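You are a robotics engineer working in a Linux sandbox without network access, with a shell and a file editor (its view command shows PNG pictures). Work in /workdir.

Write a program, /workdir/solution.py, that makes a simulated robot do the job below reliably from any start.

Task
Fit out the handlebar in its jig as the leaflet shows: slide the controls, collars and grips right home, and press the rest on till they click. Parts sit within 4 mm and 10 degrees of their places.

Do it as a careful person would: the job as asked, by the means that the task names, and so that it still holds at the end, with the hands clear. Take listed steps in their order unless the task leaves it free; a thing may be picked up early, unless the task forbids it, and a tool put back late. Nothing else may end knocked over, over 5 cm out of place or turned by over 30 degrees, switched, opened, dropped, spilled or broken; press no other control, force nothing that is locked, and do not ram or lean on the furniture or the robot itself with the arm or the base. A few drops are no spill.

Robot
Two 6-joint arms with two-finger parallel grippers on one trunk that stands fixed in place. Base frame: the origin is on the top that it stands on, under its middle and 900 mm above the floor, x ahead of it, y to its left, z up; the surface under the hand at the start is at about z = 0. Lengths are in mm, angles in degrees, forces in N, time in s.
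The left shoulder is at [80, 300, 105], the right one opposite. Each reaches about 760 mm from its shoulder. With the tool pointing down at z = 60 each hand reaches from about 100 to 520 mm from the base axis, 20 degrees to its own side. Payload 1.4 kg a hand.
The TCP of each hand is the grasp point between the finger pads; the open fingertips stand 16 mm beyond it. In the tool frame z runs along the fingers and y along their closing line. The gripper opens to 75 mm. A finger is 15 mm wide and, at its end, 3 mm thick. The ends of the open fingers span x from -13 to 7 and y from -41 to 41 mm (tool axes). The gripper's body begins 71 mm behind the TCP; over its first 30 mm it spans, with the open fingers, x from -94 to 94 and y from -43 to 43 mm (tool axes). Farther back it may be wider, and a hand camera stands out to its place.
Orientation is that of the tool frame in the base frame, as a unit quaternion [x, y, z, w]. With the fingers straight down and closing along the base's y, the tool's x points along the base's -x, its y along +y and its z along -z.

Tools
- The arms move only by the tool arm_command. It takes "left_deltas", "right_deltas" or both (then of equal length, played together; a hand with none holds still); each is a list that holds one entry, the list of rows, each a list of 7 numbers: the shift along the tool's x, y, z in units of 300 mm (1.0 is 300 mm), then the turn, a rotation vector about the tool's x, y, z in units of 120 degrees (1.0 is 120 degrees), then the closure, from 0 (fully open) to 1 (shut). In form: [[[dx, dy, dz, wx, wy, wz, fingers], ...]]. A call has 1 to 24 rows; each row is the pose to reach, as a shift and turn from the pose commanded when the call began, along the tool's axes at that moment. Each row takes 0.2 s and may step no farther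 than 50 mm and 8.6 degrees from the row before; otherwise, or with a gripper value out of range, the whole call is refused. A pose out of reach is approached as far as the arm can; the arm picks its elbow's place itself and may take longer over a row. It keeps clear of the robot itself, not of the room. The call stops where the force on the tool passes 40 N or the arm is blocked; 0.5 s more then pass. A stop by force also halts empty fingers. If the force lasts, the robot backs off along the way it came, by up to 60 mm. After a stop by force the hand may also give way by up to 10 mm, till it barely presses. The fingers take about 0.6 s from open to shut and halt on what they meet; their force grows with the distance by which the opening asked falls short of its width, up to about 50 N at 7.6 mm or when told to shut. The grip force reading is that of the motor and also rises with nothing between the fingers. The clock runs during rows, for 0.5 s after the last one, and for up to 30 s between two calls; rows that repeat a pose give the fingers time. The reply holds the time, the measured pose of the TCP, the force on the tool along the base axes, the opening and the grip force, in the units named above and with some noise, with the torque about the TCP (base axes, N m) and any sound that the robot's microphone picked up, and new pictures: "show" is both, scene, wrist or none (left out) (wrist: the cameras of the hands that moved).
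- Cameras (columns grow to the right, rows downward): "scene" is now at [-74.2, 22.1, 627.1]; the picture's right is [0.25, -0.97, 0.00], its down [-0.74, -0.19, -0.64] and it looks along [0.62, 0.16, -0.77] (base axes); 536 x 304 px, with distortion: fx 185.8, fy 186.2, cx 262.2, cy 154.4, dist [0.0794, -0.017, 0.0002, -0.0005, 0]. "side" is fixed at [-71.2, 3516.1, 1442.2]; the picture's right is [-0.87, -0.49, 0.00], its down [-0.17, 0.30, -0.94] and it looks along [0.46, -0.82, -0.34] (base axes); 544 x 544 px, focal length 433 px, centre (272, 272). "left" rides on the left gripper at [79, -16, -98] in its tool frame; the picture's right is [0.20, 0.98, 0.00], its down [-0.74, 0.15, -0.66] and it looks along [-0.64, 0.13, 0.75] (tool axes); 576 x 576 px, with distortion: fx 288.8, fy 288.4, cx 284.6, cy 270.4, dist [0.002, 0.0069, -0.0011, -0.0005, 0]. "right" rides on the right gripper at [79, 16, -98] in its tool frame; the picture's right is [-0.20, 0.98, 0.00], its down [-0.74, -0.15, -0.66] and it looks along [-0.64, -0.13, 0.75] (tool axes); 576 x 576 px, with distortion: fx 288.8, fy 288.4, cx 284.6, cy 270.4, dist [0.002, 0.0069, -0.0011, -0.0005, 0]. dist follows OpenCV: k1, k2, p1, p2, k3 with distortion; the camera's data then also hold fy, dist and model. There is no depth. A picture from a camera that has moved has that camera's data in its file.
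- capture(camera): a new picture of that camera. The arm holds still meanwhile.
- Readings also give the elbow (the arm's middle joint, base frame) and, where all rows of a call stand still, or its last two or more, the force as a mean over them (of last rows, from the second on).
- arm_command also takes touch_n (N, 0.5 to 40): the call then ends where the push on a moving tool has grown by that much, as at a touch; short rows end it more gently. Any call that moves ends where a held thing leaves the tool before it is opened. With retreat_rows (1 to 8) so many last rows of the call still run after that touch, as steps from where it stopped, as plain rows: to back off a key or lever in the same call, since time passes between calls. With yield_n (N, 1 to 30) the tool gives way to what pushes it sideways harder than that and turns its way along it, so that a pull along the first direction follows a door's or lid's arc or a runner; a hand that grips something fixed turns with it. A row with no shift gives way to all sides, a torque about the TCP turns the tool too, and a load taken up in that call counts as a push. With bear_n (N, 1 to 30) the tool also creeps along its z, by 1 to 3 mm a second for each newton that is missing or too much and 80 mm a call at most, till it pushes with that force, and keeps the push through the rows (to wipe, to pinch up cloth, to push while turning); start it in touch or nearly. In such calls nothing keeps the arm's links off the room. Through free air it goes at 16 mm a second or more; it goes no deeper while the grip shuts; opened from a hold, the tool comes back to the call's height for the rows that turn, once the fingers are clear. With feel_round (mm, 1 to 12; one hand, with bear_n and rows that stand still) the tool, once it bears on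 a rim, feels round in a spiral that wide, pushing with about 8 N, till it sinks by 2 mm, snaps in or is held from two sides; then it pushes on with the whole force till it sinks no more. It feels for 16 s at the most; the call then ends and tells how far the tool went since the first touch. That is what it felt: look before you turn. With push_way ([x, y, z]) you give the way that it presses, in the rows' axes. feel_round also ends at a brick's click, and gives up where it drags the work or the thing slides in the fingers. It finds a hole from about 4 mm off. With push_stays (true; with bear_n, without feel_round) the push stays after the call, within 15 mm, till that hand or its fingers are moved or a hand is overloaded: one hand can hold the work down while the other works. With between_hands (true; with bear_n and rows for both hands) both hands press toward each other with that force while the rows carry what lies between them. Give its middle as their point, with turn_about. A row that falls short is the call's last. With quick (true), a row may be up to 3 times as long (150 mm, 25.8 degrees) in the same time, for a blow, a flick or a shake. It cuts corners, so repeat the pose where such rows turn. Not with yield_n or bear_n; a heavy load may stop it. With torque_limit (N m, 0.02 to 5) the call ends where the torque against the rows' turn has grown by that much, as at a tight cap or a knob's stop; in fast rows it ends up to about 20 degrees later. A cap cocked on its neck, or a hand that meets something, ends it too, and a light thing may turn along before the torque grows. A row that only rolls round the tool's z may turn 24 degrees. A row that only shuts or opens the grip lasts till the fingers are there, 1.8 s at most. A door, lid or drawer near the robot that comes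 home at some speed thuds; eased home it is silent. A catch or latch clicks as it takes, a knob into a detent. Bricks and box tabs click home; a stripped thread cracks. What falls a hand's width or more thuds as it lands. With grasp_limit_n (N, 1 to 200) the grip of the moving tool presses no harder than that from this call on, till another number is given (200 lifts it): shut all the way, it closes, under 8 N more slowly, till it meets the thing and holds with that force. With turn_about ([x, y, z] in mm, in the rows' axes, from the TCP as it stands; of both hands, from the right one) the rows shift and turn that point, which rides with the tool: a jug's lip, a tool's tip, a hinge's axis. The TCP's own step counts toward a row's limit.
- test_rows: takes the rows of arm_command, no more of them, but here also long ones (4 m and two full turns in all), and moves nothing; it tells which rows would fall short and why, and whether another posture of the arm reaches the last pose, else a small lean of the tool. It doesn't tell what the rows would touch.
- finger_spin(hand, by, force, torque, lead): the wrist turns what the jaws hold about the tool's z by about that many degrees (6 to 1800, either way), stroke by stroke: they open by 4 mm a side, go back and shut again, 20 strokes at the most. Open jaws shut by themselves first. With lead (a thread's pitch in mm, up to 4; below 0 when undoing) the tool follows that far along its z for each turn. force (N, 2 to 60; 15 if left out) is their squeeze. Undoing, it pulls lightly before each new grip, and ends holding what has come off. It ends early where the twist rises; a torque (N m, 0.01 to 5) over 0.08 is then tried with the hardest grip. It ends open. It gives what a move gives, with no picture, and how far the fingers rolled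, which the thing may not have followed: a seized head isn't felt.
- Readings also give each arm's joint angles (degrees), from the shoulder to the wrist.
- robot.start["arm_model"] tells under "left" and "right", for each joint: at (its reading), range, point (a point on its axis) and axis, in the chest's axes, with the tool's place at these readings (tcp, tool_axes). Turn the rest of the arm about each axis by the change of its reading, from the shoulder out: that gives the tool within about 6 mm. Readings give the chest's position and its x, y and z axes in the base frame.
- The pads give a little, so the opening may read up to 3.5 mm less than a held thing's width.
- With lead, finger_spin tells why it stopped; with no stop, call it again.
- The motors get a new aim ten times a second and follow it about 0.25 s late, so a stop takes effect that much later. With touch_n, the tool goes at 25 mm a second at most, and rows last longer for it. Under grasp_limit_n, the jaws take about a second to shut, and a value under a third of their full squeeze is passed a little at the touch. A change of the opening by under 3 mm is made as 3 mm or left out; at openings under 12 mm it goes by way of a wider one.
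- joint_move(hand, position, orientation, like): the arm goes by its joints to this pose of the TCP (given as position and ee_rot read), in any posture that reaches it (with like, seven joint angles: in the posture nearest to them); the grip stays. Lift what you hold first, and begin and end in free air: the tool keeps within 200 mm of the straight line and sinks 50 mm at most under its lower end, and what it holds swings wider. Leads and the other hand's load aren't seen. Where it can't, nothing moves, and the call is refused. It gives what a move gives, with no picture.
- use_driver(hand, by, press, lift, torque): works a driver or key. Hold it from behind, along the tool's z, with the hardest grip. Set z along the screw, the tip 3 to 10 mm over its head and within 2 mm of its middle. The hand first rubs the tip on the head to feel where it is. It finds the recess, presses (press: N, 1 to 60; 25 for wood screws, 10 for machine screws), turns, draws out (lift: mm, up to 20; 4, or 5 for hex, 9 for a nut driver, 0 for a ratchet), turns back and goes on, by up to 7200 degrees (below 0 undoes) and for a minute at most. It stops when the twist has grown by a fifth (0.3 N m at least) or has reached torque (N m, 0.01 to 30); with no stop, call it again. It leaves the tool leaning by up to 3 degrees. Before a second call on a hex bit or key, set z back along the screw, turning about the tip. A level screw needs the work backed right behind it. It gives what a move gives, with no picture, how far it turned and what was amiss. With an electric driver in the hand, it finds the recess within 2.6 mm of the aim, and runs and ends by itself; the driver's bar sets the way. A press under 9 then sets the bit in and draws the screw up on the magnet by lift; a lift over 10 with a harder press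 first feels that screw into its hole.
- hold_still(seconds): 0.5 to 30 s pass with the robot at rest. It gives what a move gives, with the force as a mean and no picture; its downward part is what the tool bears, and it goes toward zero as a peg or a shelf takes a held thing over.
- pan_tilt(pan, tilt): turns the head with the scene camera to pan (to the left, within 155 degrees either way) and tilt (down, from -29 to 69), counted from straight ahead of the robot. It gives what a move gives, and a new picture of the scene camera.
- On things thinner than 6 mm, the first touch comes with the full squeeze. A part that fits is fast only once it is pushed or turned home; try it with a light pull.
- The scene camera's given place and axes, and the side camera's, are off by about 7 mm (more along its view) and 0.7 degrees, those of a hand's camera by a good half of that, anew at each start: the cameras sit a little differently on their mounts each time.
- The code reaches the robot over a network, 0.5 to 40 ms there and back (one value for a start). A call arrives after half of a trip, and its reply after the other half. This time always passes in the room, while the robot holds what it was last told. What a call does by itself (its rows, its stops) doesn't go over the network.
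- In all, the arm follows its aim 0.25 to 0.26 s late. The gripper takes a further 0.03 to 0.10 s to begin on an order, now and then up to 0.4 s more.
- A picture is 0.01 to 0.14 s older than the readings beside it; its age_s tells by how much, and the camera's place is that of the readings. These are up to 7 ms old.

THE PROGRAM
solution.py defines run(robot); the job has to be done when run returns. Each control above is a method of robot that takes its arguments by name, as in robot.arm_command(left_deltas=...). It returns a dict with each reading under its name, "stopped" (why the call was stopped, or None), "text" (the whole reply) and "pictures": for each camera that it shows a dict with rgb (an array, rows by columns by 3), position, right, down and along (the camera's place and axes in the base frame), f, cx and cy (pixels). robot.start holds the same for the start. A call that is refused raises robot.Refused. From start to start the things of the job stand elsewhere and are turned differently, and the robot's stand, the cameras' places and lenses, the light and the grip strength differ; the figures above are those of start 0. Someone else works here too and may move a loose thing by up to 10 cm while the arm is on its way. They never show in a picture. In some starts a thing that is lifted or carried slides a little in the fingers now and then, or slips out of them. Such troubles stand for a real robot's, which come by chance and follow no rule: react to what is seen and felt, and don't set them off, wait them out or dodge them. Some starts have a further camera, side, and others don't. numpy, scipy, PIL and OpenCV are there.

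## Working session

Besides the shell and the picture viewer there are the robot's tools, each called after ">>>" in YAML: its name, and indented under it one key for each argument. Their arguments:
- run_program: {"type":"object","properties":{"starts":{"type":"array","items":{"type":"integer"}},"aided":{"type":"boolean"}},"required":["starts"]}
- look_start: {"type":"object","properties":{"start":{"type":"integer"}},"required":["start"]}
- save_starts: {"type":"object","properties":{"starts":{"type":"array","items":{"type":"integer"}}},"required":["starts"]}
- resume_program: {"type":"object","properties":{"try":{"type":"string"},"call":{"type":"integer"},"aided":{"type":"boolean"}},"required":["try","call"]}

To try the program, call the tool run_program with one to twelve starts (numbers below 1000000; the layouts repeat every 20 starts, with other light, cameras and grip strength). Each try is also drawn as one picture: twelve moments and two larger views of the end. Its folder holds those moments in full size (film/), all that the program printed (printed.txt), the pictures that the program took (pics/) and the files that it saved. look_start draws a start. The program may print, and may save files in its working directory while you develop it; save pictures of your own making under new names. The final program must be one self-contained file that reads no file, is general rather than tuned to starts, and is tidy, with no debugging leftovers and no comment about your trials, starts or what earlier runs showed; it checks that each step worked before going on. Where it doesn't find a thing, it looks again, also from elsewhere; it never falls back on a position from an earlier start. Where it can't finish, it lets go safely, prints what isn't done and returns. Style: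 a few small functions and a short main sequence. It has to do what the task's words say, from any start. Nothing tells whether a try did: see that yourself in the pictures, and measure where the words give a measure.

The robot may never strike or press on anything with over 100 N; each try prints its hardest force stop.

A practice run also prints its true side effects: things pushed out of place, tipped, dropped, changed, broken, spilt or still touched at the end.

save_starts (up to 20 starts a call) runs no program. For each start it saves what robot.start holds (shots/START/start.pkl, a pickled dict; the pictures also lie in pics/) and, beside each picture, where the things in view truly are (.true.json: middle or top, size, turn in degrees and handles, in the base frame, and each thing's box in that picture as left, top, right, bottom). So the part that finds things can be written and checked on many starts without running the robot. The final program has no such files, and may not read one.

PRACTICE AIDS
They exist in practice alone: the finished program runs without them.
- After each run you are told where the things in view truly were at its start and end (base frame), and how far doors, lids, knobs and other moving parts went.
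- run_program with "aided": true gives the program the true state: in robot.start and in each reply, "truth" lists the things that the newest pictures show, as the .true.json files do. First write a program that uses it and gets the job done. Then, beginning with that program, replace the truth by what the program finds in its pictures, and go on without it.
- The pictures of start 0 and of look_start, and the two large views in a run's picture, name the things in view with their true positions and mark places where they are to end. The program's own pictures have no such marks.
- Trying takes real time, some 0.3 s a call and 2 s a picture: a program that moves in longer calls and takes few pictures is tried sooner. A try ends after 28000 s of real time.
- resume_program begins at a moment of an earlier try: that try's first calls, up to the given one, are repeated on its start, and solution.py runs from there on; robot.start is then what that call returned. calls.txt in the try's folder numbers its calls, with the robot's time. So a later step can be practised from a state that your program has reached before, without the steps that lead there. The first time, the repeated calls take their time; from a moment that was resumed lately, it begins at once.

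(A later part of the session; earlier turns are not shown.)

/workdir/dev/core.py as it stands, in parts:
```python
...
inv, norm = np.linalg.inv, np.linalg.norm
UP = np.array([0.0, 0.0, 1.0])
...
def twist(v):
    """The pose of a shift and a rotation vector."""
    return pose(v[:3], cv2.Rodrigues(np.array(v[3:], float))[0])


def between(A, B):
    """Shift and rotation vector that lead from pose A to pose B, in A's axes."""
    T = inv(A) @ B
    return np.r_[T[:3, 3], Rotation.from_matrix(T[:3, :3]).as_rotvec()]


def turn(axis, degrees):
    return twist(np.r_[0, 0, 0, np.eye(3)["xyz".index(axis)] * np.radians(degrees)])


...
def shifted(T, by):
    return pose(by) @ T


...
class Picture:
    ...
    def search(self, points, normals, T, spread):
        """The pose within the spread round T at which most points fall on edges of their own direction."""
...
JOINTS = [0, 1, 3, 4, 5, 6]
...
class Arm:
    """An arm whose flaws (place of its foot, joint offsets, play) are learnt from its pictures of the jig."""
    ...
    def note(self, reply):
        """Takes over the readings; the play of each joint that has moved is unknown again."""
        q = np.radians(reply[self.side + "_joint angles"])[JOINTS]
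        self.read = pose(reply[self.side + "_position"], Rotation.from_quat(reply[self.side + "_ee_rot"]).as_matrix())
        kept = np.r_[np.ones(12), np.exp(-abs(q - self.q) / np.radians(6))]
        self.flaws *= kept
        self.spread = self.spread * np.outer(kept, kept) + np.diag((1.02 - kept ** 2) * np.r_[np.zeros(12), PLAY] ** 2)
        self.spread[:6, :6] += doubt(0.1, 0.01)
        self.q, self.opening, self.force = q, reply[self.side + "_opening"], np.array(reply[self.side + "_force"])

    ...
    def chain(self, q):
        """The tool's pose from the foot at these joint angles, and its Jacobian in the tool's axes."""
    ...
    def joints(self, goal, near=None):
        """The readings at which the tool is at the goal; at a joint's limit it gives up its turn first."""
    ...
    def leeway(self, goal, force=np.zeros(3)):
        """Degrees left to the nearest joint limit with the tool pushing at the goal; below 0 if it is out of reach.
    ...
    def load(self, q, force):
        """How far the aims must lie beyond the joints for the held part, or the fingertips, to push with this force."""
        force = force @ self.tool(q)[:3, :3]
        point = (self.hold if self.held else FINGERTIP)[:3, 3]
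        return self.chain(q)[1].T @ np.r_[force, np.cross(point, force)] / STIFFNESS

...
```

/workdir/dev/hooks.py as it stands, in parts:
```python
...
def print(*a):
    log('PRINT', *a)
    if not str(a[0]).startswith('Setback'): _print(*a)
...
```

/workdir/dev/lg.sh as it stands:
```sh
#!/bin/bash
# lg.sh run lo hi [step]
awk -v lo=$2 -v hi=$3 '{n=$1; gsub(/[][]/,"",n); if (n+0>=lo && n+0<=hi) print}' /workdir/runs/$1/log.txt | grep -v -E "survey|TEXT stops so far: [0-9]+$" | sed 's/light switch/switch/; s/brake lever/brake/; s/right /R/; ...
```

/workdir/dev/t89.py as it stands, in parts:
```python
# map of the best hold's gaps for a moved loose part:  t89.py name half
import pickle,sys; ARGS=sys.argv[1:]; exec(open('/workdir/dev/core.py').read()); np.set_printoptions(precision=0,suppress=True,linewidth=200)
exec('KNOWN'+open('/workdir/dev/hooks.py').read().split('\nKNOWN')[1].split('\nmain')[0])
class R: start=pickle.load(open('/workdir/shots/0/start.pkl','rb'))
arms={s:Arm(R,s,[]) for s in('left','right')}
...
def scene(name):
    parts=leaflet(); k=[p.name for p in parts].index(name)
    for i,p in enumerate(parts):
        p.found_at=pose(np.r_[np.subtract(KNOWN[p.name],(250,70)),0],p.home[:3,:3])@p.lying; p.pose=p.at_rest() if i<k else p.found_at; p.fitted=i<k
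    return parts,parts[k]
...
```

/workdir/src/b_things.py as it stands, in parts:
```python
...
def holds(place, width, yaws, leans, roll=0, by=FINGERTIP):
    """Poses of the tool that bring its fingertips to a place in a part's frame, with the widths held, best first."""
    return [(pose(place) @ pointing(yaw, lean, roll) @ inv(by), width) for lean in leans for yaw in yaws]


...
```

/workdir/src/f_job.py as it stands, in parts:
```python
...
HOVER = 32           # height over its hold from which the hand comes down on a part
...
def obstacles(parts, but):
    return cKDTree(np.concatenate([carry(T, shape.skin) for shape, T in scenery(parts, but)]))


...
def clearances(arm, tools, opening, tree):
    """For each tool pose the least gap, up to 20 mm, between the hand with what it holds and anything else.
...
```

```bash
cd /workdir; export OMP_NUM_THREADS=1 OPENBLAS_NUM_THREADS=1; python dev/t31.py 025 2>&1 | cut -c1-220 | head -24; echo; W=170 dev/lg.sh 025_start104 22 30 | grep -v found; echo; W=170 dev/lg.sh 025_start100 66 82 | grep -v "TEXT joint F"; echo;  W=170 dev/lg.sh 025_start108 345 362 | grep -v "TEXT joint F"; echo; W=170 dev/lg.sh 025_start106 25 33 | grep -v found
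```

```text
light switch  tries 1 1 1 1 1 1 4 1 1 1 3 1    d -0.4  0.8 -0.5 sd  0.3  1.0  0.6 | pick -0.2  1.1  0.1 sd  1.2  1.5  0.4 
bell          tries 1 1 1 1 1 1 1 1 1 1 1 1    d  0.0 -0.4 -1.4 sd  0.7  0.4  0.3 | pick -0.1 -1.2 -0.7 sd  0.8  1.1  0.4 
throttle      tries 1 1 1 1 1 1 1 1 1 1 1 1    d -0.6  0.6 -0.2 sd  0.5  1.0  0.4 | pick -0.7  0.6 -0.2 sd  1.0  0.8  0.9 
brake lever   tries 1 1 1 1 1 1 1 1 1 1 1      d -1.0  0.4  1.4 sd  1.9  0.7  0.5 | pick -1.5  0.5  0.4 sd  1.0  0.9  0.6 
right collar  tries 1 1 1 1 1 1 1 1 1 1 1      d -0.2 -0.3  0.5 sd  1.1  0.5  0.5 | pick -0.5  1.6 -0.2 sd  1.0  0.6  0.4 
left collar   tries 1 1 1 1 1 1 1 1 1 1 1      d -0.4  0.3  0.2 sd  1.4  0.5  0.3 | pick  0.4 -1.3 -0.6 sd  0.8  0.4  0.2 
right grip    tries 1 4 1 1 1 1 1 1 2 1 1      d -0.2 -0.5  0.0 sd  1.2  0.3  0.4 | pick -0.3  0.8 -0.3 sd  0.8  1.3  0.9 29.8 29.7 29.4 30.4 29.7 30.0 29.4 29.8 30.0 29.5 29.8
left grip     tries 1 1 1 1 1 1 1 1 1 1 1      d -0.7  1.3  1.0 sd  0.5  0.6  0.5 | pick -1.2 -0.5 -0.5 sd  0.7  1.3  0.5 29.8 30.0 30.0 30.0 29.7 30.0 30.0 30.1 30.1 29.2 30.1
right end cap tries 1 1 1 1 1 1 1 1 1 1 1      d -0.1 -0.6  0.3 sd  0.3  0.6  0.9 | pick -0.6  1.8 -0.1 sd  0.7  1.1  0.4 
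left end cap  tries 1 1 1 1 1 1 1 1 1 1 1      d -0.4  0.4  0.4 sd  0.6  1.1  0.4 | pick -1.4 -1.4  0.1 sd  0.5  1.0  0.3 
display       tries 1 1 1 1 1 1 1 1 1 1 1      d  0.5  0.9 -0.3 sd  0.3  0.4  0.4 | pick  0.7  2.6  0.9 sd  1.4  1.3  0.9 
cover         tries 2 1 1 1 1 1 1 1 1 1 1      d -0.8  0.2  0.6 sd  0.3  0.4  0.3 | pick -2.4  1.4 -0.9 sd  1.7  1.7  0.7 
key           tries 2 3 1 1 2 1 1              d -0.9  0.4  0.6 sd  1.2  0.3  0.6 | pick -1.4  0.9 -0.4 sd  1.7  0.8  0.2 
lamp          tries 1 1 1 1 1 1 1              d  0.8  0.8  0.3 sd  0.4  0.6  0.5 | pick  0.4 -1.6  0.2 sd  1.5  1.4  0.6 
right signal  tries 1 1 1 1 1 1 1              d  0.0 -0.4  0.4 sd  0.6  0.9  0.6 | pick -0.7  1.6 -0.3 sd  0.9  1.2  0.2 
left signal   tries 1 1 1 1 2 1 1              d -0.2  0.7  0.2 sd  0.5  1.5  0.5 | pick  0.0  1.2 -0.4 sd  1.7  1.2  0.4 

[24] >> pick
[24] PLAN switch Rt 46.6 lean 20 [90, 90] 39.8 merit 0.06 
[25] TEXT arm_c Rhand out of reach, approached as far as the arm can: row 19 (row 19: joint 4 at its end (1 is at the shoulder); short by 13. F [1.1, 1.2, -1.1] [-1.4, -2
[26] TEXT joint F [-1.1, 1.2, -0.7] [1.1, 0.4, -1.8]
[27] SETBACK in reach_for a move was refused (row 1 steps farther than a row can; nothing moved)
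[27] SETBACK in pick a move was refused (row 1 steps farther than a row can; nothing moved)
[27] PRINT Setback: a move was refused (row 1 steps farther than a row can; nothing moved).
[27] >> recover
[28] TEXT joint F [0.3, 1.2, -0.7] [-1.0, -1.2, 1.1]
[30] >> pick
[30] PLAN switch Rt 86.6 lean 20 [90, 90] 39.8 merit 0.06 

[66] seen switch q j65 67 rel [-0.3 -1.6 0.6 2.1 -0.9 -1.1] tcp [-2.9 -11.6 48.8] f [-0.6 0.7 -1.4] op 49.9 d [-0.4 1.6 -0.8] -90 t 0
[67] >> pick
[67] PLAN bell Lt 164.5 lean 15 [-88, -90] 37.2 merit 0.69 
[69] seen bell q j76 69 rel [127.6 76.3 -56.1 0. 0.1 1. ] tcp [-3. 2.1 68.6] f [-3.9 1.2 -0.6] op 53.0 d [0.5 0.7 -0.3] -90 t 0
[72] seen bell q 68 rel [127.4 77.5 -56.6 -0.6 0.1 0.6] tcp [-1.7 0.4 37.5] f [0.1 0.2 0.8] op 53.0 d [0.7 -0.7 0.2] -90 t 0
[74] seen bell q 70 rel [127.8 79.1 -56.6 -0.1 -0. 0.9] tcp [-1.3 -0.4 36.4] f [-0.2 -0.5 1.1] op 53.0 d [0.3 -2.1 0.2] -90 t 0
[76] seen bell q 68 rel [127.9 77.9 -56.2 -0.4 0.1 0.5] tcp [0.5 1.8 36.1] f [-0.2 -0.7 -0.3] op 53.0 d [0.2 -1.1 -0.2] -90 t 0
[78] TEXT arm_c stopped in row 9 (Lhand): the held thing left the tool; the commanded pose is now the measured one F [1.0, -0.8, -2.3] [-0.9, 0.7, -1.2]
[79] SETBACK in pick the hand was stopped
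[79] PRINT Setback: the hand was stopped.
[79] >> recover
[81] SETBACK in see_held the bell slipped out of the fingers

[349] seen Rgrip q j69 97 rel [0. 0.6 -1.5 0.4 0.3 0.1] tcp [2.1 7.2 51.6] f [-1.1 -0.3 -2.5] op 42.2 d [-0. -0.6 0.5] 0 t 90
[350] >> pick
[350] PLAN Lgrip left t 781.5 lean 20 [-90, -90] 32.6 merit 0.56 
[352] seen Lgrip q 92 rel [133.4 135.7 -65. 0.1 0. -0.1] tcp [-1.7 5.3 39.7] f [-3.5 -1.4 -1.6] op 48.6 d [-1.4 0.3 -0. ] 180 t 90
[354] seen Lgrip q 89 rel [134. 135. -64.7 0.3 -0. -0.4] tcp [1.7 5.5 6.6] f [-0.3 0.6 0.7] op 48.6 d [-2. 1. -0.3] 180 t 90
[356] seen Lgrip q 85 rel [132.9 134.7 -64.5 0.4 -0. -0.5] tcp [-0.3 4.6 6.6] f [2.4 1.4 0.4] op 48.6 d [-0.9 1.3 -0.5] 180 t 90
[358] TEXT arm_c stopped in row 5 (Lhand): the held thing left the tool; the commanded pose is now the measured one F [-0.3, 0.7, -1.9] [0.1, 1.7, -1.5]
[359] SETBACK in pick the hand was stopped
[359] PRINT Setback: the hand was stopped.
[359] >> recover
[361] held Lgrip q 78 77 rel [134.1 135.1 -44.4 0.3 0.5 -0.3] tcp [0.1 4.7 7. ] f [-0.4 -0.2 -0.4] op 30.1 d [-2.1 0.9 -0.6] 10 t 90

[27] TEXT joint F [-0.6, -0.8, -1.5] [-1.5, -2.1, -1.1]
[28] seen switch q j56 j62 70 rel [136.5 93.7 -54.9 -0.3 -0.2 0.4] tcp [-3. -5.1 33.1] f [-1.2 -2.4 -0.4] op 56.0 d [-1.2 3.3 -0.5] -90 t 0
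[30] TEXT joint F [0.0, 1.1, -1.4] [-0.7, -0.3, 0.0]
[30] SETBACK in reach_for the hand met something on its way
[30] SETBACK in pick the hand met something on its way
[30] PRINT Setback: the hand met something on its way.
[30] >> recover
[31] TEXT joint F [-0.5, -0.2, -0.7] [-0.3, 0.2, 0.0]
[33] >> pick
[33] PLAN switch Rt 91.0 lean 25 [90, 90] 39.8 merit 0.03 
```

```bash
cd /workdir; grep -nE ">> |PRINT|heard" runs/025_start100/log.txt | awk -F'[][]' '$2>395 && $2<810' | cut -d: -f2- | cut -c1-110 | tr '\n' ';' | sed 's/>> //g; s/TEXT arm_c //g' | cut -c1-3500
```

```text
[399] thread;[405] pick;[415] thread;[421] press;[426] heard: snap | stopped in row 5 (left hand): the arm was blocked; the commanded pose is now th;[436] let_go;[441] let_go;[446] PRINT Setback: the right end cap is not home.;[446] recover;[449] recover;[452] pick;[461] pick;[467] press;[482] let_go;[487] let_go;[492] PRINT Setback: the right end cap is not home.;[492] recover;[495] recover;[498] pick;[507] pick;[514] press;[529] let_go;[534] let_go;[539] PRINT Setback: the right end cap is not home.;[539] recover;[542] recover;[545] pick;[552] pick;[559] press;[574] let_go;[579] let_go;[584] PRINT Setback: the right end cap is not home.;[584] recover;[587] recover;[590] pick;[597] pick;[604] press;[619] let_go;[624] let_go;[629] PRINT Setback: the right end cap is not home.;[629] recover;[632] recover;[635] pick;[641] pick;[648] press;[663] let_go;[668] let_go;[673] PRINT Setback: the right end cap is not home.;[673] recover;[676] recover;[679] pick;[688] pick;[695] press;[710] let_go;[715] let_go;[720] PRINT Setback: the right end cap is not home.;[720] recover;[723] recover;[726] pick;[733] pick;[740] press;[755] let_go;[760] let_go;[765] PRINT Setback: the right end cap is not home.;[765] recover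;[768] recover;[771] pick;[777] pick;[786] press;[791] heard: snap | stopped in row 5 (left hand): the arm was blocked; the commanded pose is now th;[795] let_go;[800] let_go;[806] pick;
```

```bash
cd /workdir; export OMP_NUM_THREADS=1 OPENBLAS_NUM_THREADS=1; cat dev/t78.py; python - <<'E'
import pickle,numpy as np
np.set_printoptions(precision=1,suppress=True,linewidth=200)
def show(run,lo,hi):
    rec=pickle.load(open(f'/workdir/runs/{run}/rec.pkl','rb'))['rec']
    for i in range(lo,hi+1):
        n,k,r=rec[i-1]
        if n!='arm_command': continue
        print(i,len(k.get('left_deltas',[[]])[0]),'L',np.array(r['left_position']),np.array(r['left_force']),'R',np.array(r['right_position']),np.array(r['right_force']),r.get('heard') or '',(r['stopped'] or '')[:44],[t['centre'] for t in r.get('truth') or [] if 'cap' in t['name']])
show('025_start100',422,436); print(); show('025_start100',468,482);print(); show('025_start100',787,795)
E
```

```text
# cap presses: per call forces, sounds, stops
import pickle,sys,glob,re,numpy as np
for run in sys.argv[1:]:
  for d in sorted(glob.glob(f'/workdir/runs/{run}_start*')):
    rec=pickle.load(open(d+'/rec.pkl','rb'))['rec']; part=None; tcp={}
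    for l in open(d+'/log.txt'):
        m=re.match(r'\[(\d+)\] PLAN (.*) (left|right) t',l)
        if m: part=m[2]
        m=re.match(r'\[(\d+)\] held (\w+) end cap.*tcp \[(.*?)\].*true-est \[(.*?)\]',l)
        if m: tcp[m[2]]=(np.array(m[3].split(),float)[1:],)
        m=re.match(r'\[(\d+)\] >> press',l)
        if m and 'cap' in part:
            c=int(m[1]); s=[]
            for i in range(c,min(c+18,len(rec))):
                n,k,r=rec[i]
                if k.get('show') or 'grasp_limit_n' in k: break
                if n!='arm_command': continue
                st=re.search(r'row (\d+) \((\w)\w+ hand\): (.*?);',r['text'])
                s.append('%.0f/%.0f'%(-r['right_force'][1],r['left_force'][1])+'*'*str(r.get('heard')).count('snap')+('[%s%s of %d %s]'%(st[2],st[1],len(k['left_deltas'][0]),'out' if 'outside' in st[3] else 'blk' if 'blocked' in st[3] else st[3][:12]) if st else ''))
            print(d[-11:-8],d[-2:],'R',*tcp['right'],'L',*tcp['left'],' '.join(s[:-2]))
422 10 L [248.7 286.6 106.9] [-0.4  9.9  0.1] R [ 251.4 -154.7  102.4] [-0.2 -9.6 -0.3]   [[250.0, 281.0, 94.0], [251.0, -140.0, 93.0]]
423 7 L [249.  285.3 107. ] [-1.9 15.7 -0.3] R [ 250.3 -153.6  102.6] [  0.4 -15.3   0.1]   [[251.0, 281.0, 94.0], [250.0, -140.0, 94.0]]
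424 7 L [249.2 284.  106.8] [-2.5 20.9  0.2] R [ 249.3 -152.4  103.2] [ -0.8 -19.6  -0.2]   [[251.0, 281.0, 94.0], [250.0, -140.0, 94.0]]
425 7 L [249.3 283.1 107.1] [-1.8 24.   0.6] R [ 248.5 -151.4  104.1] [ -1.5 -25.   -0.7]   [[251.0, 281.0, 94.0], [250.0, -140.0, 94.0]]
426 7 L [249.  286.6 107. ] [ 0.1  2.1 -0.8] R [ 251.3 -155.7  102.3] [ 1.2 -1.8 -0.3] snap stopped in row 5 (left hand): the arm was bl [[251.0, 280.0, 94.0], [250.0, -140.0, 94.0]]
429 24 L [249.5 286.1 107.4] [-0.2  1.5 -1.3] R [ 251.4 -157.1  102. ] [ 0.2 -1.8  0. ]  stopped in row 23 (left hand): the arm was b [[251.0, 280.0, 94.0], [249.0, -141.0, 94.0]]
432 24 L [249.8 286.1 107.3] [ 0.   2.3 -1.2] R [ 251.1 -157.2  102.1] [ 0.1 -1.5 -1.3]  stopped in row 23 (left hand): the arm was b [[252.0, 280.0, 94.0], [249.0, -141.0, 94.0]]
435 3 L [249.7 287.6 107.4] [ 0.3  0.2 -0.4] R [ 251.6 -158.3  102. ] [ 0.  -0.8  0.1]   [[251.0, 280.0, 94.0], [249.0, -141.0, 94.0]]
436 3 L [249.6 287.6 107.4] [ 0.8  0.2 -0.5] R [ 251.5 -157.9  102. ] [ 0.1 -1.5 -0.8]   [[251.0, 280.0, 94.0], [249.0, -141.0, 94.0]]

468 12 L [249.3 289.1 106.9] [1.4 8.4 1.8] R [ 249.7 -156.5  100.9] [ -2.  -12.1  -0.1]   [[251.0, 280.0, 94.0], [249.0, -140.0, 94.0]]
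469 7 L [249.2 288.  107. ] [ 0.  13.8  1.8] R [ 249.  -155.3  101.5] [ -3.8 -15.4   0.3]   [[251.0, 280.0, 94.0], [249.0, -140.0, 94.0]]
470 7 L [249.5 287.  106.8] [-0.6 17.6  2.2] R [ 248.  -154.1  102. ] [ -2.6 -21.9   0.1]   [[252.0, 280.0, 94.0], [249.0, -140.0, 94.0]]
471 7 L [249.6 285.8 107. ] [ 0.6 24.5  4. ] R [ 246.7 -153.1  102.7] [ -2.9 -26.1   0.9]   [[252.0, 280.0, 94.0], [249.0, -140.0, 94.0]]
472 7 L [250.  290.3 106.8] [-0.4  1.8  0.5] R [ 249.9 -158.2  100.5] [ 0.2 -1.3 -0.7]  stopped in row 4 (left hand): the arm was bl [[252.0, 280.0, 94.0], [248.0, -140.0, 94.0]]
475 24 L [250.4 290.  106.9] [0.3 2.8 0.5] R [ 250.1 -158.8  100.1] [-0.1 -1.8 -0.6]  stopped in row 21 (left hand): the arm was b [[253.0, 280.0, 94.0], [248.0, -140.0, 94.0]]
478 24 L [250.5 290.1 107. ] [0.6 1.9 0.3] R [ 249.8 -159.   100.3] [ 0.1 -2.4 -0.5]  stopped in row 20 (left hand): the arm was b [[253.0, 280.0, 94.0], [248.0, -140.0, 94.0]]
481 3 L [250.5 291.  107.1] [ 1.5  0.5 -0.7] R [ 250.1 -159.5  100.1] [1.1 0.1 0.6]   [[253.0, 280.0, 94.0], [248.0, -141.0, 94.0]]
482 3 L [250.5 291.  107.1] [ 0.9  0.8 -1.1] R [ 250.2 -159.6  100.1] [ 1.7 -0.4  0.8]   [[253.0, 280.0, 94.0], [248.0, -141.0, 94.0]]

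787 12 L [251.3 290.2 105.7] [-0.2 12.5  4.4] R [ 248.  -158.3  102.2] [-0.5 -8.2  1.1]   [[253.0, 279.0, 94.0], [248.0, -141.0, 94.0]]
788 7 L [251.4 289.  106. ] [-0.8 18.2  3.9] R [ 247.1 -157.1  102.6] [ -0.2 -13.9   2.3]   [[253.0, 279.0, 94.0], [248.0, -141.0, 94.0]]
789 7 L [251.1 288.  105.8] [-0.6 20.1  3. ] R [ 246.2 -155.7  103.3] [ -0.7 -18.3   2.8]   [[253.0, 279.0, 94.0], [248.0, -141.0, 94.0]]
790 7 L [251.5 287.  106. ] [-2.2 25.8  3.1] R [ 245.3 -154.6  103.6] [  0.8 -23.    2.7]   [[253.0, 279.0, 94.0], [248.0, -140.0, 94.0]]
791 6 L [251.5 291.  105.9] [-0.1  1.9  1.1] R [ 248.6 -157.1  102.2] [ 1.3 -1.2 -0.3] snap stopped in row 5 (left hand): the arm was bl [[253.0, 279.0, 94.0], [247.0, -140.0, 94.0]]
794 3 L [251.4 292.4 106.1] [ 0.5 -0.2  0.6] R [ 249.4 -159.6  101.5] [1.  0.1 0.1]   [[253.0, 279.0, 94.0], [247.0, -140.0, 94.0]]
795 3 L [251.4 292.4 106.1] [ 0.   0.4 -0.2] R [ 249.3 -159.6  101.4] [ 1.7 -0.4  2.3]   [[253.0, 279.0, 94.0], [247.0, -140.0, 94.0]]
```

```bash
cd /workdir; export OMP_NUM_THREADS=1 OPENBLAS_NUM_THREADS=1; python dev/t78.py 023 025 | sed 's/R \[.*\] L \[[^]]*\]//' | cut -c1-150; cat > /tmp/t.py <<'E'
import sys; sys.argv=['x']; exec(open('/workdir/dev/t89.py').read())
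for side in ('left','right'):
    parts,part=scene(side+' end cap'); arm=arms[side]; tree=obstacles(parts,part)
    for lean in (18,30,40,45,50,55):
        h,w=holds((0,1.5,-4),31.4,[-90],[lean])[0]; T=part.home@h; q=arm.joints(T); arm.held,arm.hold=part,inv(h)
        ld=np.degrees(arm.load(q,30*part.way)); lw=arm.leeway(T,30*part.way); arm.held=None
        print(side,lean,'q',np.degrees(q),'load',ld,'leeway %.0f'%lw,'gap',clearances(arm,[T,shifted(T,UP*HOVER)],47,tree),clearances(arm,[T],31,tree),'cam',(T@arm.mount)[:3,3]+(250,70,94))
E
python /tmp/t.py
```

```text
023 84  12/10 17/14 22/20* 1/2*[r7 of 7 blk]
023 85  11/10 15/14 20/21**
023 86  10/11 16/15 21/19* 26/24*
023 87  11/12 16/15 20/18* 25/25*
023 88  10/10 16/15 21/20**
023 89  13/11 15/16 20/20* 26/24*
023 90  11/10 17/14**
023 91  10/10 14/14 20/20* 25/25 1/1*[l5 of 7 blk]
023 92  11/11 16/15 22/22**
023 93  10/10 15/16 21/20* 25/24 1/1*[l5 of 7 blk]
023 94  11/12 16/16 20/19 26/24**
023 95  11/10 15/14 21/21**
25_ 00  10/10 15/16 20/21 25/24 2/2*[l5 of 7 blk] 2/2[l23 of 24 blk] 2/2[l23 of 24 blk]
25_ 00  12/8 15/14 22/18 26/24 1/2[l4 of 7 blk] 2/3[l21 of 24 blk] 2/2[l20 of 24 blk]
25_ 00  9/13 15/16 20/21 24/24 2/2[l4 of 7 blk] 3/3[l21 of 24 blk] 2/2[l20 of 24 blk]
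25_ 00  10/11 15/17 21/20 26/26 3/2[l5 of 7 blk] 2/1[l21 of 24 blk] 2/3[l20 of 24 blk]
25_ 00  11/12 14/17 20/21 23/24 3/2[l4 of 6 blk] 3/2[l21 of 24 blk] 2/2[l21 of 24 blk]
25_ 00  9/8 13/15 18/18 22/24 2/1[l4 of 7 blk] 1/2[l21 of 24 blk] 1/2[l21 of 24 blk]
25_ 00  13/7 16/14 21/19 26/25 2/2[l4 of 7 blk] -0/3[l21 of 24 blk] 1/2[l21 of 24 blk]
25_ 00  10/12 15/17 20/21 25/26 3/2[l5 of 7 blk] 3/3[l21 of 24 blk] 2/3[l21 of 24 blk]
25_ 00  8/12 14/18 18/20 23/26 1/2*[l5 of 6 blk]
25_ 01  10/9 16/14**
25_ 02  12/11 15/16 21/20 25/26* 2/2*[l4 of 7 blk]
25_ 04  16/15* 20/21 26/24 -1/2*[l5 of 7 blk]
25_ 05  10/12 16/16 19/20* 25/24*
25_ 06  11/9 14/15 20/19 24/22**
25_ 07  10/9 16/16**
25_ 08  12/11 16/15 21/19**
25_ 09  11/11 16/14 21/18* 2/2[r7 of 7 blk] 1/2[l21 of 24 blk] 1/2[l21 of 24 blk] 1/3[l21 of 24 blk]
25_ 09  10/8 16/16 19/19 24/24 1/2[l4 of 7 blk] 1/2[l21 of 24 blk] 2/2[l21 of 24 blk]
25_ 09  10/10 17/14 23/18 26/24 2/3[l4 of 7 blk] 0/2[l21 of 24 blk] 0/3[l20 of 24 blk]
25_ 09  9/8 13/15 18/19 24/24 1/2[l4 of 7 blk] 2/2[l21 of 24 blk] 0/2[l20 of 24 blk]
25_ 09  10/8 14/12 20/17 24/24 2/2[l4 of 7 blk] 1/2[l21 of 24 blk] 1/2[l20 of 24 blk]
25_ 09  11/9 13/13 20/21 26/25 0/2*[l4 of 7 blk]
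25_ 10  12/10 15/14 22/19**
25_ 11  9/10 15/15* 20/21 25/24*
left 18 q [  1. -18. 123.  75.  72. -89.] load [  4.  -0.  -0.  -1. -31.  -0.] leeway 13 gap [ 8. 20.] [2.] cam [235. 399. 173.]
left 30 q [ -10.  -16.  123.   79.   61. -102.] load [  4.   0.   1.   8. -30.  -0.] leeway 2 gap [ 9. 20.] [3.] cam [235. 413. 146.]
left 40 q [ -19.  -11.  123.   83.   53. -114.] load [  4.   0.   2.  13. -26.  -0.] leeway -9 gap [10. 20.] [5.] cam [235. 421. 123.]
left 45 q [ -22.   -9.  122.   85.   50. -117.] load [  4.   0.   2.  14. -24.   0.] leeway -14 gap [10. 20.] [5.] cam [235. 424. 110.]
left 50 q [ -23.   -6.  122.   87.   49. -117.] load [  4.   0.   2.  15. -23.   0.] leeway -20 gap [10. 20.] [5.] cam [235. 425.  98.]
left 55 q [ -25.   -5.  122.   87.   47. -117.] load [  4.   0.   2.  16. -22.   1.] leeway -25 gap [10. 20.] [5.] cam [235. 425.  85.]
right 18 q [ 37. -10. 117.  62.  76. -51.] load [  4.  -0.  -4. -27. -25.  -0.] leeway 26 gap [ 8. 20.] [2.] cam [ 235. -247.  173.]
right 30 q [ 29. -16. 124.  57.  64. -57.] load [  4.  -0.  -3. -21. -25.  -0.] leeway 28 gap [ 9. 20.] [3.] cam [ 235. -262.  150.]
right 40 q [ 22. -20. 129.  53.  53. -63.] load [  4.  -0.  -2. -15. -25.  -0.] leeway 26 gap [10. 20.] [5.] cam [ 235. -271.  128.]
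right 45 q [ 18. -20. 131.  52.  48. -66.] load [  4.  -0.  -2. -12. -24.  -0.] leeway 21 gap [10. 20.] [5.] cam [ 235. -274.  116.]
right 50 q [ 14. -21. 134.  51.  42. -69.] load [  4.  -0.  -1.  -9. -24.  -0.] leeway 16 gap [10. 20.] [5.] cam [ 235. -275.  105.]
right 55 q [ 10. -20. 136.  51.  36. -72.] load [  4.  -0.  -1.  -6. -22.  -0.] leeway 12 gap [10. 20.] [5.] cam [ 235. -276.   93.]
```

```bash
cd /workdir; export OMP_NUM_THREADS=1 OPENBLAS_NUM_THREADS=1; cat > dev/t94.py <<'E'
# what the aims were when "blocked" came, and the largest that passed
import sys,pickle,glob,re,numpy as np
np.set_printoptions(precision=0,suppress=True,linewidth=200)
exec(open('/workdir/dev/core.py').read())
class R: start=pickle.load(open('/workdir/shots/0/start.pkl','rb'))
arms={s:Arm(R,s,[]) for s in('left','right')}; passed=[]
for d in sorted(sum([glob.glob(f'/workdir/runs/{a}_start*') for a in sys.argv[1:]],[])):
    rec=pickle.load(open(d+'/rec.pkl','rb'))['rec']; shown=0
    for i,(n,k,r) in enumerate(rec):
        if n!='arm_command' or k.get('show'): continue
        st=re.search(r'row (\d+) \((\w+) hand\): (.*?);',r['text'])
        for side,arm in arms.items():
            rows=k.get(side+'_deltas',[[]])[0]
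            if not rows: continue
            blocked=st and st[2]==side and 'blocked' in st[3]
            if not blocked and (r['stopped'] or norm(r[side+'_force'])<23): continue
            a0,_=r['aims'][side]; q=np.radians(rec[i-1][2][side+'_joint angles'] if blocked else r[side+'_joint angles'])[JOINTS]
            goal=arm.chain(a0)[0]@twist(np.array(rows[int(st[1])-1 if blocked else -1][:6])*np.repeat([300,np.radians(120)],3)); a=q.copy()
            for _ in range(40):
                T,J=arm.chain(a); a=a+np.linalg.solve(J,between(T,goal))*0.5
            e=between(arm.chain(q)[0],goal); line=f'{d[-3:]} {i+1} {side[0]} dq {np.degrees(a-q)} pos {norm(e[:3]):.0f} rot {np.degrees(norm(e[3:])):.0f}'
            if blocked and shown<2: shown+=1; print('BLK',line,f'row {st[1]}/{len(rows)}')
            if not blocked: passed.append((side,abs(r[side+'_force'][1])>15,norm(e[:3]),line+' F %s'%np.array(r[side+'_force'])))
for side in arms:
    for lat in (0,1):
        for p in sorted([p for p in passed if p[:2]==(side,lat)],key=lambda p:-p[2])[:4]: print('ok ',p[3])
E
python dev/t94.py 022 023 025 | cut -c1-130
```

```text
BLK t78 346 l dq [  4.   0.  -0.  -1. -33.  -0.] pos 111 rot 33 row 5/7
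BLK t79 328 l dq [  4.  -0.  -0.   0. -33.  -0.] pos 110 rot 33 row 5/7
BLK t83 310 r dq [  4.  -1.  -4. -24. -21.  -0.] pos 146 rot 37 row 7/7
BLK t83 313 l dq [  4.  -0.  -1.  -3. -33.  -0.] pos 112 rot 33 row 21/24
BLK t84 347 r dq [  4.  -0.  -4. -24. -21.   0.] pos 145 rot 36 row 7/7
BLK t88 464 r dq [ 1. 11.  8.  7. -7.  0.] pos 128 rot 28 row 4/5
BLK t88 511 r dq [ 1. 11.  8.  6. -7.  0.] pos 124 rot 26 row 4/5
BLK t91 362 l dq [  4.  -0.  -1.  -5. -33.  -0.] pos 115 rot 34 row 5/7
BLK t93 327 l dq [  4.  -0.  -1.  -5. -33.  -0.] pos 113 rot 34 row 5/7
BLK 100 426 l dq [  4.  -0.  -2. -11. -32.  -0.] pos 121 rot 35 row 5/7
BLK 100 429 l dq [  5.  -0.  -2. -11. -36.   0.] pos 134 rot 39 row 23/24
BLK 102 431 l dq [  5.  -0.  -1.  -5. -33.   0.] pos 115 rot 34 row 4/7
BLK 104 429 l dq [  4.  -0.  -1.  -4. -33.  -0.] pos 114 rot 34 row 5/7
BLK 109 460 r dq [  4.  -0.  -4. -23. -22.  -0.] pos 143 rot 36 row 7/7
BLK 109 463 l dq [  4.  -0.  -1.  -5. -33.   0.] pos 114 rot 34 row 21/24
ok  t87 565 l dq [-1.  7.  6. 10.  5. -1.] pos 99 rot 24 F [ 2.  1. 27.]
ok  108 668 l dq [-0.  7.  6. 10.  6. -0.] pos 98 rot 24 F [ 1.  0. 26.]
ok  110 480 l dq [-0.  7.  7.  8.  5. -0.] pos 92 rot 22 F [-2.  1. 32.]
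ok  109 739 l dq [ 0.  6.  6.  9.  6. -0.] pos 90 rot 22 F [-0.  0. 28.]
ok  100 425 l dq [  4.  -0.  -1.  -9. -27.   0.] pos 101 rot 29 F [-2. 24.  1.]
ok  105 417 l dq [  3.  -0.  -1.  -6. -27.   0.] pos 97 rot 29 F [-1. 24. -2.]
ok  102 430 l dq [  4.  -0.  -1.  -4. -27.   0.] pos 96 rot 28 F [ 1. 26.  0.]
ok  111 404 l dq [  4.  -0.  -1.  -4. -27.   0.] pos 96 rot 28 F [-1. 24. -1.]
ok  t89 535 r dq [-1.  9.  8. 13. -3. -0.] pos 139 rot 29 F [ 3.  0. 28.]
ok  t85 532 r dq [-1.  9.  7. 12. -2. -0.] pos 131 rot 28 F [ 0. -2. 28.]
ok  t75 539 r dq [-0.  8.  7. 13. -3.  0.] pos 129 rot 29 F [ 1.  1. 29.]
ok  t81 501 r dq [ 0.  8.  7. 13. -4.  0.] pos 127 rot 29 F [ 1.  0. 27.]
ok  t78 345 r dq [  4.  -1.  -4. -22. -21.   0.] pos 144 rot 36 F [ -0. -24.  -1.]
ok  t93 326 r dq [  3.  -0.  -4. -26. -20.  -0.] pos 144 rot 36 F [ -1. -25.  -0.]
ok  t73 379 r dq [  4.  -0.  -4. -24. -20.  -0.] pos 144 rot 36 F [ -2. -26.   0.]
ok  t87 332 r dq [  3.  -0.  -3. -25. -20.  -0.] pos 143 rot 36 F [ -1. -25.  -0.]
```

```bash
cd /workdir; export OMP_NUM_THREADS=1 OPENBLAS_NUM_THREADS=1; cat > /tmp/t.py <<'E'
import sys; sys.argv=['x']; exec(open('/workdir/dev/t89.py').read())
for side in ('left','right'):
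    parts,part=scene(side+' end cap'); arm=arms[side]; tree=obstacles(parts,part); out=[]
    for yaw,lean in [(-90,l) for l in (18,30,40,45,50,55,60)]+[(90,l) for l in (-15,-30,-45)]:
      for roll in (-45,-30,-15,0,15,30,45):
        h,w=holds((0,1.5 if yaw<0 else 5,-4),31.4,[yaw],[lean])[0]; h=turn('y',roll)@h; T=part.home@h; q=arm.joints(T); arm.held,arm.hold=part,inv(h)
        ld=np.degrees(arm.load(q,30*part.way)); lw=arm.leeway(T,34*part.way); arm.held=None
        if lw>0: out.append((yaw,lean,norm(ld),f'{side} yaw {yaw} lean {lean} roll {roll} q {np.degrees(q)} load {ld} max {30*32/norm(ld):.0f}N leeway {lw:.0f} {arm.leeway(shifted(T,UP*HOVER)):.0f} gap {clearances(arm,[T,shifted(T,UP*HOVER)],47,tree)} cam {(T@arm.mount)[:3,3]+(250,70,94)}'))
    for o in sorted(out,key=lambda o:o[2])[:22]: print(o[3])
E
python /tmp/t.py | tr -s ' '
```

```text
left yaw 90 lean -45 roll -45 q [-49. -2. 140. 65. 33. 8.] load [ 4. 0. 4. 18. -2. 0.] max 51N leeway 3 14 gap [12. 11.] cam [163. 305. 202.]
left yaw 90 lean -30 roll -45 q [-50. -24. 148. 55. 38. 28.] load [ 4. 0. 4. 22. -11. 0.] max 38N leeway 8 24 gap [11. 12.] cam [163. 268. 203.]
left yaw 90 lean -30 roll -30 q [-43. -20. 140. 61. 49. 39.] load [ 4. 0. 4. 22. -14. 0.] max 36N leeway 2 18 gap [11. 16.] cam [194. 268. 221.]
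left yaw 90 lean -15 roll -45 q [-44. -48. 153. 50. 48. 49.] load [ 4. 0. 3. 22. -21. 0.] max 32N leeway 13 29 gap [10. 10.] cam [169. 232. 196.]
left yaw 90 lean -15 roll -15 q [-27. -25. 134. 65. 70. 62.] load [ 4. 0. 2. 18. -24. 0.] max 31N leeway 3 16 gap [10. 20.] cam [231. 232. 223.]
left yaw -90 lean 30 roll 0 q [ -10. -16. 123. 79. 61. -102.] load [ 4. 0. 1. 8. -30. -0.] max 31N leeway 1 2 gap [ 9. 20.] cam [235. 413. 146.]
left yaw 90 lean -15 roll -30 q [-34. -37. 144. 57. 61. 56.] load [ 4. 0. 3. 20. -23. 0.] max 31N leeway 8 24 gap [10. 15.] cam [199. 232. 213.]
left yaw -90 lean 30 roll -15 q [ -13. -30. 133. 70. 57. -105.] load [ 4. 0. 1. 10. -29. -0.] max 31N leeway 7 11 gap [ 8. 19.] cam [222. 413. 141.]
left yaw -90 lean 30 roll -45 q [ -27. -60. 153. 59. 44. -117.] load [ 4. 0. 1. 15. -27. 0.] max 31N leeway 1 1 gap [8. 7.] cam [202. 413. 120.]
left yaw -90 lean 30 roll -30 q [ -18. -45. 143. 63. 52. -110.] load [ 4. 0. 1. 12. -28. -0.] max 31N leeway 8 8 gap [ 8. 13.] cam [211. 413. 132.]
left yaw -90 lean 18 roll 15 q [ 1. -3. 113. 85. 72. -89.] load [ 4. -0. -0. -1. -31. -0.] max 30N leeway 3 -6 gap [ 8. 17.] cam [256. 399. 174.]
left yaw -90 lean 18 roll 0 q [ 1. -18. 123. 75. 72. -89.] load [ 4. -0. -0. -1. -31. -0.] max 30N leeway 13 6 gap [ 8. 20.] cam [235. 399. 173.]
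left yaw -90 lean 18 roll -15 q [ 2. -34. 134. 65. 72. -88.] load [ 4. -0. -0. -1. -31. -0.] max 30N leeway 23 16 gap [ 8. 18.] cam [215. 399. 166.]
left yaw -90 lean 18 roll -30 q [ 3. -52. 145. 56. 73. -88.] load [ 4. -0. -0. -2. -31. -0.] max 30N leeway 30 26 gap [ 8. 12.] cam [198. 399. 154.]
left yaw -90 lean 18 roll -45 q [ 4. -71. 155. 50. 75. -87.] load [ 4. -0. -0. -2. -31. -0.] max 30N leeway 17 21 gap [7. 6.] cam [184. 399. 139.]
right yaw 90 lean -45 roll -45 q [ -1. 18. 121. 87. 46. 89.] load [ 4. 0. 0. 0. -16. -0.] max 58N leeway 0 -7 gap [12. 11.] cam [ 351. -171. 174.]
right yaw 90 lean -45 roll -30 q [ -1. 8. 126. 77. 46. 88.] load [ 4. 0. 0. 1. -16. 0.] max 58N leeway 10 3 gap [12. 15.] cam [ 327. -171. 197.]
right yaw 90 lean -45 roll -15 q [ -1. -2. 133. 66. 45. 88.] load [ 4. 0. 0. 1. -16. 0.] max 58N leeway 21 14 gap [13. 20.] cam [ 298. -171. 214.]
right yaw 90 lean -45 roll 0 q [ -2. -13. 140. 54. 45. 88.] load [ 4. 0. 0. 1. -16. 0.] max 58N leeway 25 25 gap [13. 20.] cam [ 265. -171. 222.]
right yaw 90 lean -45 roll 45 q [ -3. -45. 167. 15. 43. 87.] load [ 4. 0. 0. 1. -16. 0.] max 58N leeway 8 15 gap [12. 11.] cam [ 170. -171. 195.]
right yaw 90 lean -45 roll 15 q [ -2. -24. 148. 42. 45. 87.] load [ 4. 0. 0. 1. -16. 0.] max 58N leeway 24 31 gap [13. 20.] cam [ 231. -171. 222.]
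right yaw 90 lean -45 roll 30 q [ -2. -35. 157. 29. 44. 87.] load [ 4. 0. 0. 1. -16. 0.] max 58N leeway 17 24 gap [12. 15.] cam [ 199. -171. 212.]
right yaw -90 lean 60 roll 0 q [ 7. -19. 137. 50. 31. -76.] load [ 4. -0. -1. -4. -21. -0.] max 44N leeway 5 29 gap [10. 20.] cam [ 235. -276. 81.]
right yaw -90 lean 60 roll 15 q [ 8. -33. 147. 38. 33. -75.] load [ 4. -0. -1. -5. -21. -0.] max 44N leeway 7 31 gap [10. 18.] cam [ 239. -276. 78.]
right yaw -90 lean 60 roll -15 q [ 6. -6. 128. 63. 29. -78.] load [ 4. -0. -1. -3. -21. -0.] max 44N leeway 3 17 gap [10. 18.] cam [ 232. -276. 86.]
right yaw -90 lean 60 roll 30 q [ 10. -46. 157. 27. 36. -75.] load [ 4. -0. -1. -5. -21. -0.] max 44N leeway 10 25 gap [10. 13.] cam [ 243. -276. 75.]
right yaw -90 lean 60 roll -30 q [ 5. 6. 120. 75. 28. -80.] load [ 4. -0. -1. -3. -21. -0.] max 44N leeway 2 5 gap [11. 13.] cam [ 231. -276. 90.]
right yaw -90 lean 60 roll -45 q [ 5. 18. 113. 87. 27. -82.] load [ 4. -0. -0. -2. -21. 0.] max 44N leeway 0 -4 gap [11. 8.] cam [ 230. -276. 96.]
right yaw -90 lean 60 roll 45 q [ 13. -61. 167. 17. 40. -76.] load [ 4. -0. -1. -5. -21. -0.] max 44N leeway 8 15 gap [10. 9.] cam [ 248. -276. 74.]
right yaw 90 lean -30 roll -30 q [ 6. 8. 117. 82. 57. 96.] load [ 4. -0. -1. -3. -23. 0.] max 42N leeway 6 -1 gap [11. 16.] cam [ 328. -136. 199.]
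right yaw 90 lean -30 roll -15 q [ 6. -5. 125. 70. 59. 97.] load [ 4. -0. -1. -4. -22. 0.] max 41N leeway 18 10 gap [11. 20.] cam [ 298. -136. 216.]
right yaw 90 lean -30 roll 0 q [ 8. -17. 134. 59. 60. 99.] load [ 4. -0. -1. -5. -22. 0.] max 41N leeway 19 19 gap [11. 20.] cam [ 265. -136. 224.]
right yaw 90 lean -30 roll 15 q [ 9. -31. 144. 47. 63. 100.] load [ 4. -0. -1. -5. -22. 0.] max 41N leeway 18 18 gap [12. 20.] cam [ 231. -136. 224.]
right yaw 90 lean -30 roll 30 q [ 11. -45. 154. 36. 66. 101.] load [ 4. -0. -1. -6. -22. 0.] max 41N leeway 17 17 gap [11. 16.] cam [ 198. -136. 214.]
right yaw 90 lean -30 roll 45 q [ 15. -60. 164. 26. 71. 101.] load [ 4. -0. -1. -6. -22. 0.] max 41N leeway 11 17 gap [11. 10.] cam [ 168. -136. 197.]
right yaw -90 lean 55 roll -15 q [ 9. -7. 126. 63. 34. -75.] load [ 4. -0. -1. -5. -23. -0.] max 40N leeway 6 17 gap [10. 19.] cam [ 235. -276. 97.]
right yaw -90 lean 55 roll -45 q [ 7. 17. 111. 87. 30. -79.] load [ 4. -0. -1. -3. -23. 0.] max 40N leeway 0 -5 gap [10. 8.] cam [ 239. -276. 104.]
```

```bash
cd /workdir; export OMP_NUM_THREADS=1 OPENBLAS_NUM_THREADS=1; W=160 dev/lg.sh 025_start109 786 790 | grep -v "TEXT joint F"; W=160 dev/lg.sh 025_start109 826 831 | grep -v "TEXT joint F"; echo; W=160 dev/lg.sh 025_start103 129 166 | grep -v "TEXT joint F"; echo; W=160 dev/lg.sh 025_start103 228 246 | grep -v "TEXT joint F" | grep -v "SETBACK"; python dev/rp.py /tmp/a.png 0.8 3 -f 025_start109:788 025_start104:514 025_start103:133
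```

```text
[786] >> pick
[786] PLAN key Lt 1554.3 lean 15 [45, 0] 13.6 merit 0.01 
[788] UNSEEN key q j63 j65 0 rel [88.6 -167.5 -92.3 0. 0. 0. ] tcp [-5.4 2.1 53.8] f [0.2 -0.7 1.9] op 26.0 d [0.4 1.5 -0.7] -90 t 0
[788] SETBACK in reach_for the key is not where it was
[788] SETBACK in pick the key is not where it was
[788] PRINT Setback: the key is not where it was.
[788] >> recover
[828] found key [-60.6 76.3] 30
[828] >> pick
[828] PLAN key Lt 1642.6 lean 15 [30, 0] 13.6 merit 0.02 
[830] UNSEEN key q j66 0 rel [89.4 -167.7 -92.3 0. 0. 0. ] tcp [-4.2 -1.6 54. ] f [-0.2 0.6 0.6] op 26.0 d [-0.4 1.7 -0.7] -90 t 0
[830] SETBACK in reach_for the key is not where it was
[830] SETBACK in pick the key is not where it was
[830] PRINT Setback: the key is not where it was.
[830] >> recover

[129] >> pick
[129] PLAN display Lt 307.3 lean 0 [90, 45] 49.6 merit 0.15 RELAY [126. 88.4] -> [79. 75.] tip [0. 0.]
[131] seen display q j79 88 rel [122.4 87.8 -93. 0.4 0.2 -0.1] tcp [6.7 6.8 61.5] f [1.6 0.5 0.9] op 61.4 d [-0.4 0.2 -0.9] -90 t 0
[134] seen display q 74 rel [121.2 87.3 -93.6 0.1 0.3 0.1] tcp [7.7 0.4 30.8] f [-1.1 1.6 4.9] op 61.4 d [0.7 0.8 -0.3] -90 t 0
[136] seen display q 72 rel [120.3 87.1 -92.7 0.2 0.3 0.1] tcp [7.3 -0.1 31. ] f [2.6 -0.4 2.7] op 61.4 d [1.7 0.9 -1.2] -90 t 0
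[138] seen display q 69 rel [119.8 88.2 -92.8 0.2 -0.3 1.4] tcp [7.4 -1.1 30.6] f [0.3 0.8 1.9] op 61.4 d [1.2 -0.2 1. ] -90 t 4
[138] SETBACK in reach_for the hand does not get to the display
[138] SETBACK in pick the hand does not get to the display
[138] PRINT Setback: the hand does not get to the display.
[138] >> recover
[141] >> pick
[141] PLAN display Lt 336.6 lean 0 [91, 90] 49.400000000000006 merit 0.10 RELAY [125.8 88.2] -> [79. 75.] tip [0. 14.9]
[143] seen display q j63 j64 84 rel [122.4 88.6 -93.6 0.3 0.1 0.7] tcp [-7.1 14.3 48.7] f [2.4 -1.8 0.4] op 61.4 d [-0.5 -0.6 -0.2] -90 t 0
[145] seen display q j67 85 rel [122.1 88.6 -93.9 0.3 0.1 0.5] tcp [-4. 16.1 52.8] f [-2.1 -1. -1.1] op 61.4 d [-0.1 -0.6 -0. ] -90 t 0
[148] seen display q 79 rel [122. 88.2 -94.4 0.2 0.2 0.6] tcp [-1.1 15.8 24.9] f [0.1 -0.1 1.9] op 61.4 d [0. -0.2 0.5] -90 t 0
[151] held display q j72 77 78 rel [118.4 89.3 -67.6 0.6 1.6 1.3] tcp [-0.2 16. 24.8] f [-0.9 -1.1 -2. ] op 48.8 d [-0.6 -0.3 -0.2] -90 t 1
[151] >> lay_down
[154] held display q j53 j56 78 79 rel [75.4 73.8 -76.3 -0.3 -0.7 0.2] tcp [-0.3 16. 24.9] f [0.1 0.2 0.9] op 48.8 d [-3.3 3.1 -3.6] -90 t 0
[156] held display q j58 j51 76 76 rel [71.5 76.2 -82.2 0.4 0.6 -0.1] tcp [-0.4 16. 25. ] f [0. 0.5 -0.9] op 48.8 d [-3.5 2.9 -3.7] -91 t 1
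[158] held display q j57 j55 77 76 rel [72. 75.6 -79.4 0.2 0.1 0.1] tcp [-0.4 16. 25. ] f [-0.6 0.5 -0.7] op 48.8 d [-3.1 3.5 -3.5] -91 t 0
[160] held display q j59 j58 77 77 rel [72.6 74.9 -79.9 0.2 0.1 -0.3] tcp [-0.4 16. 25. ] f [0.8 0.7 0.3] op 48.8 d [-2.6 3.1 -2.9] -91 t 0
[165] PRINT placed
[165] PRINT placing key [50. -164.]
[166] >> pick
[166] PLAN key Rt 421.0 lean 10 [75, 0] 13.6 merit 0.23 RELAY [108.9 -243.7] -> [50. -164.] tip [0. 0.]

[230] found display [-55.7 -8.7] 0
[230] >> pick
[230] PLAN display Lt 562.2 lean 10 [0, 90] 39.8 merit 0.00 RELAY [72.3 79.3] -> [126. 88.4] tip [-19.7 0. ]
[232] PRINT Setback: the hand met something on its way.
[232] >> recover
[235] >> pick
[235] PLAN display Lt 581.7 lean 10 [0, 90] 39.8 merit 0.00 RELAY [72.3 79.3] -> [126. 88.4] tip [-19.7 0. ]
[237] PRINT Setback: the hand met something on its way.
[237] >> recover
[240] >> pick
[240] PLAN display Lt 595.6 lean 10 [0, 90] 39.8 merit 0.00 RELAY [72.3 79.3] -> [126. 88.4] tip [-19.7 0. ]
[242] seen display q j66 97 rel [65.6 79.7 -93.8 -0. 0.2 0.1] tcp [-19.3 7. 56.5] f [0.4 1.1 2.7] op 51.7 d [1.4 -0.7 -0.1] -91 t 0
[245] PRINT Setback: the hand met something on its way.
[245] >> recoverTraceback (most recent call last):
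  File "/workdir/dev/rp.py", line 35, in <module>
    im=overlay(R.picture(call),items,float(a[1]),box); cv2.putText(im,f'{name[-2:]}:{call}',(3,14),0,0.5,(0,255,255),1); ims.append(im)
               ~~~~~~~~~^^^^^^
  File "/workdir/dev/rp.py", line 16, in picture
    def picture(s,call,side=None): return Picture(s.shot(call,side))
                                                  ~~~~~~^^^^^^^^^^^
  File "/workdir/dev/rp.py", line 15, in shot
    side=side or s.side[call]; return dict(s.rec[call-1][2]['pictures'][side],rgb=cv2.imread(s.files[call,side])[...,::-1].copy())
                 ~~~~~~^^^^^^
KeyError: 514
```

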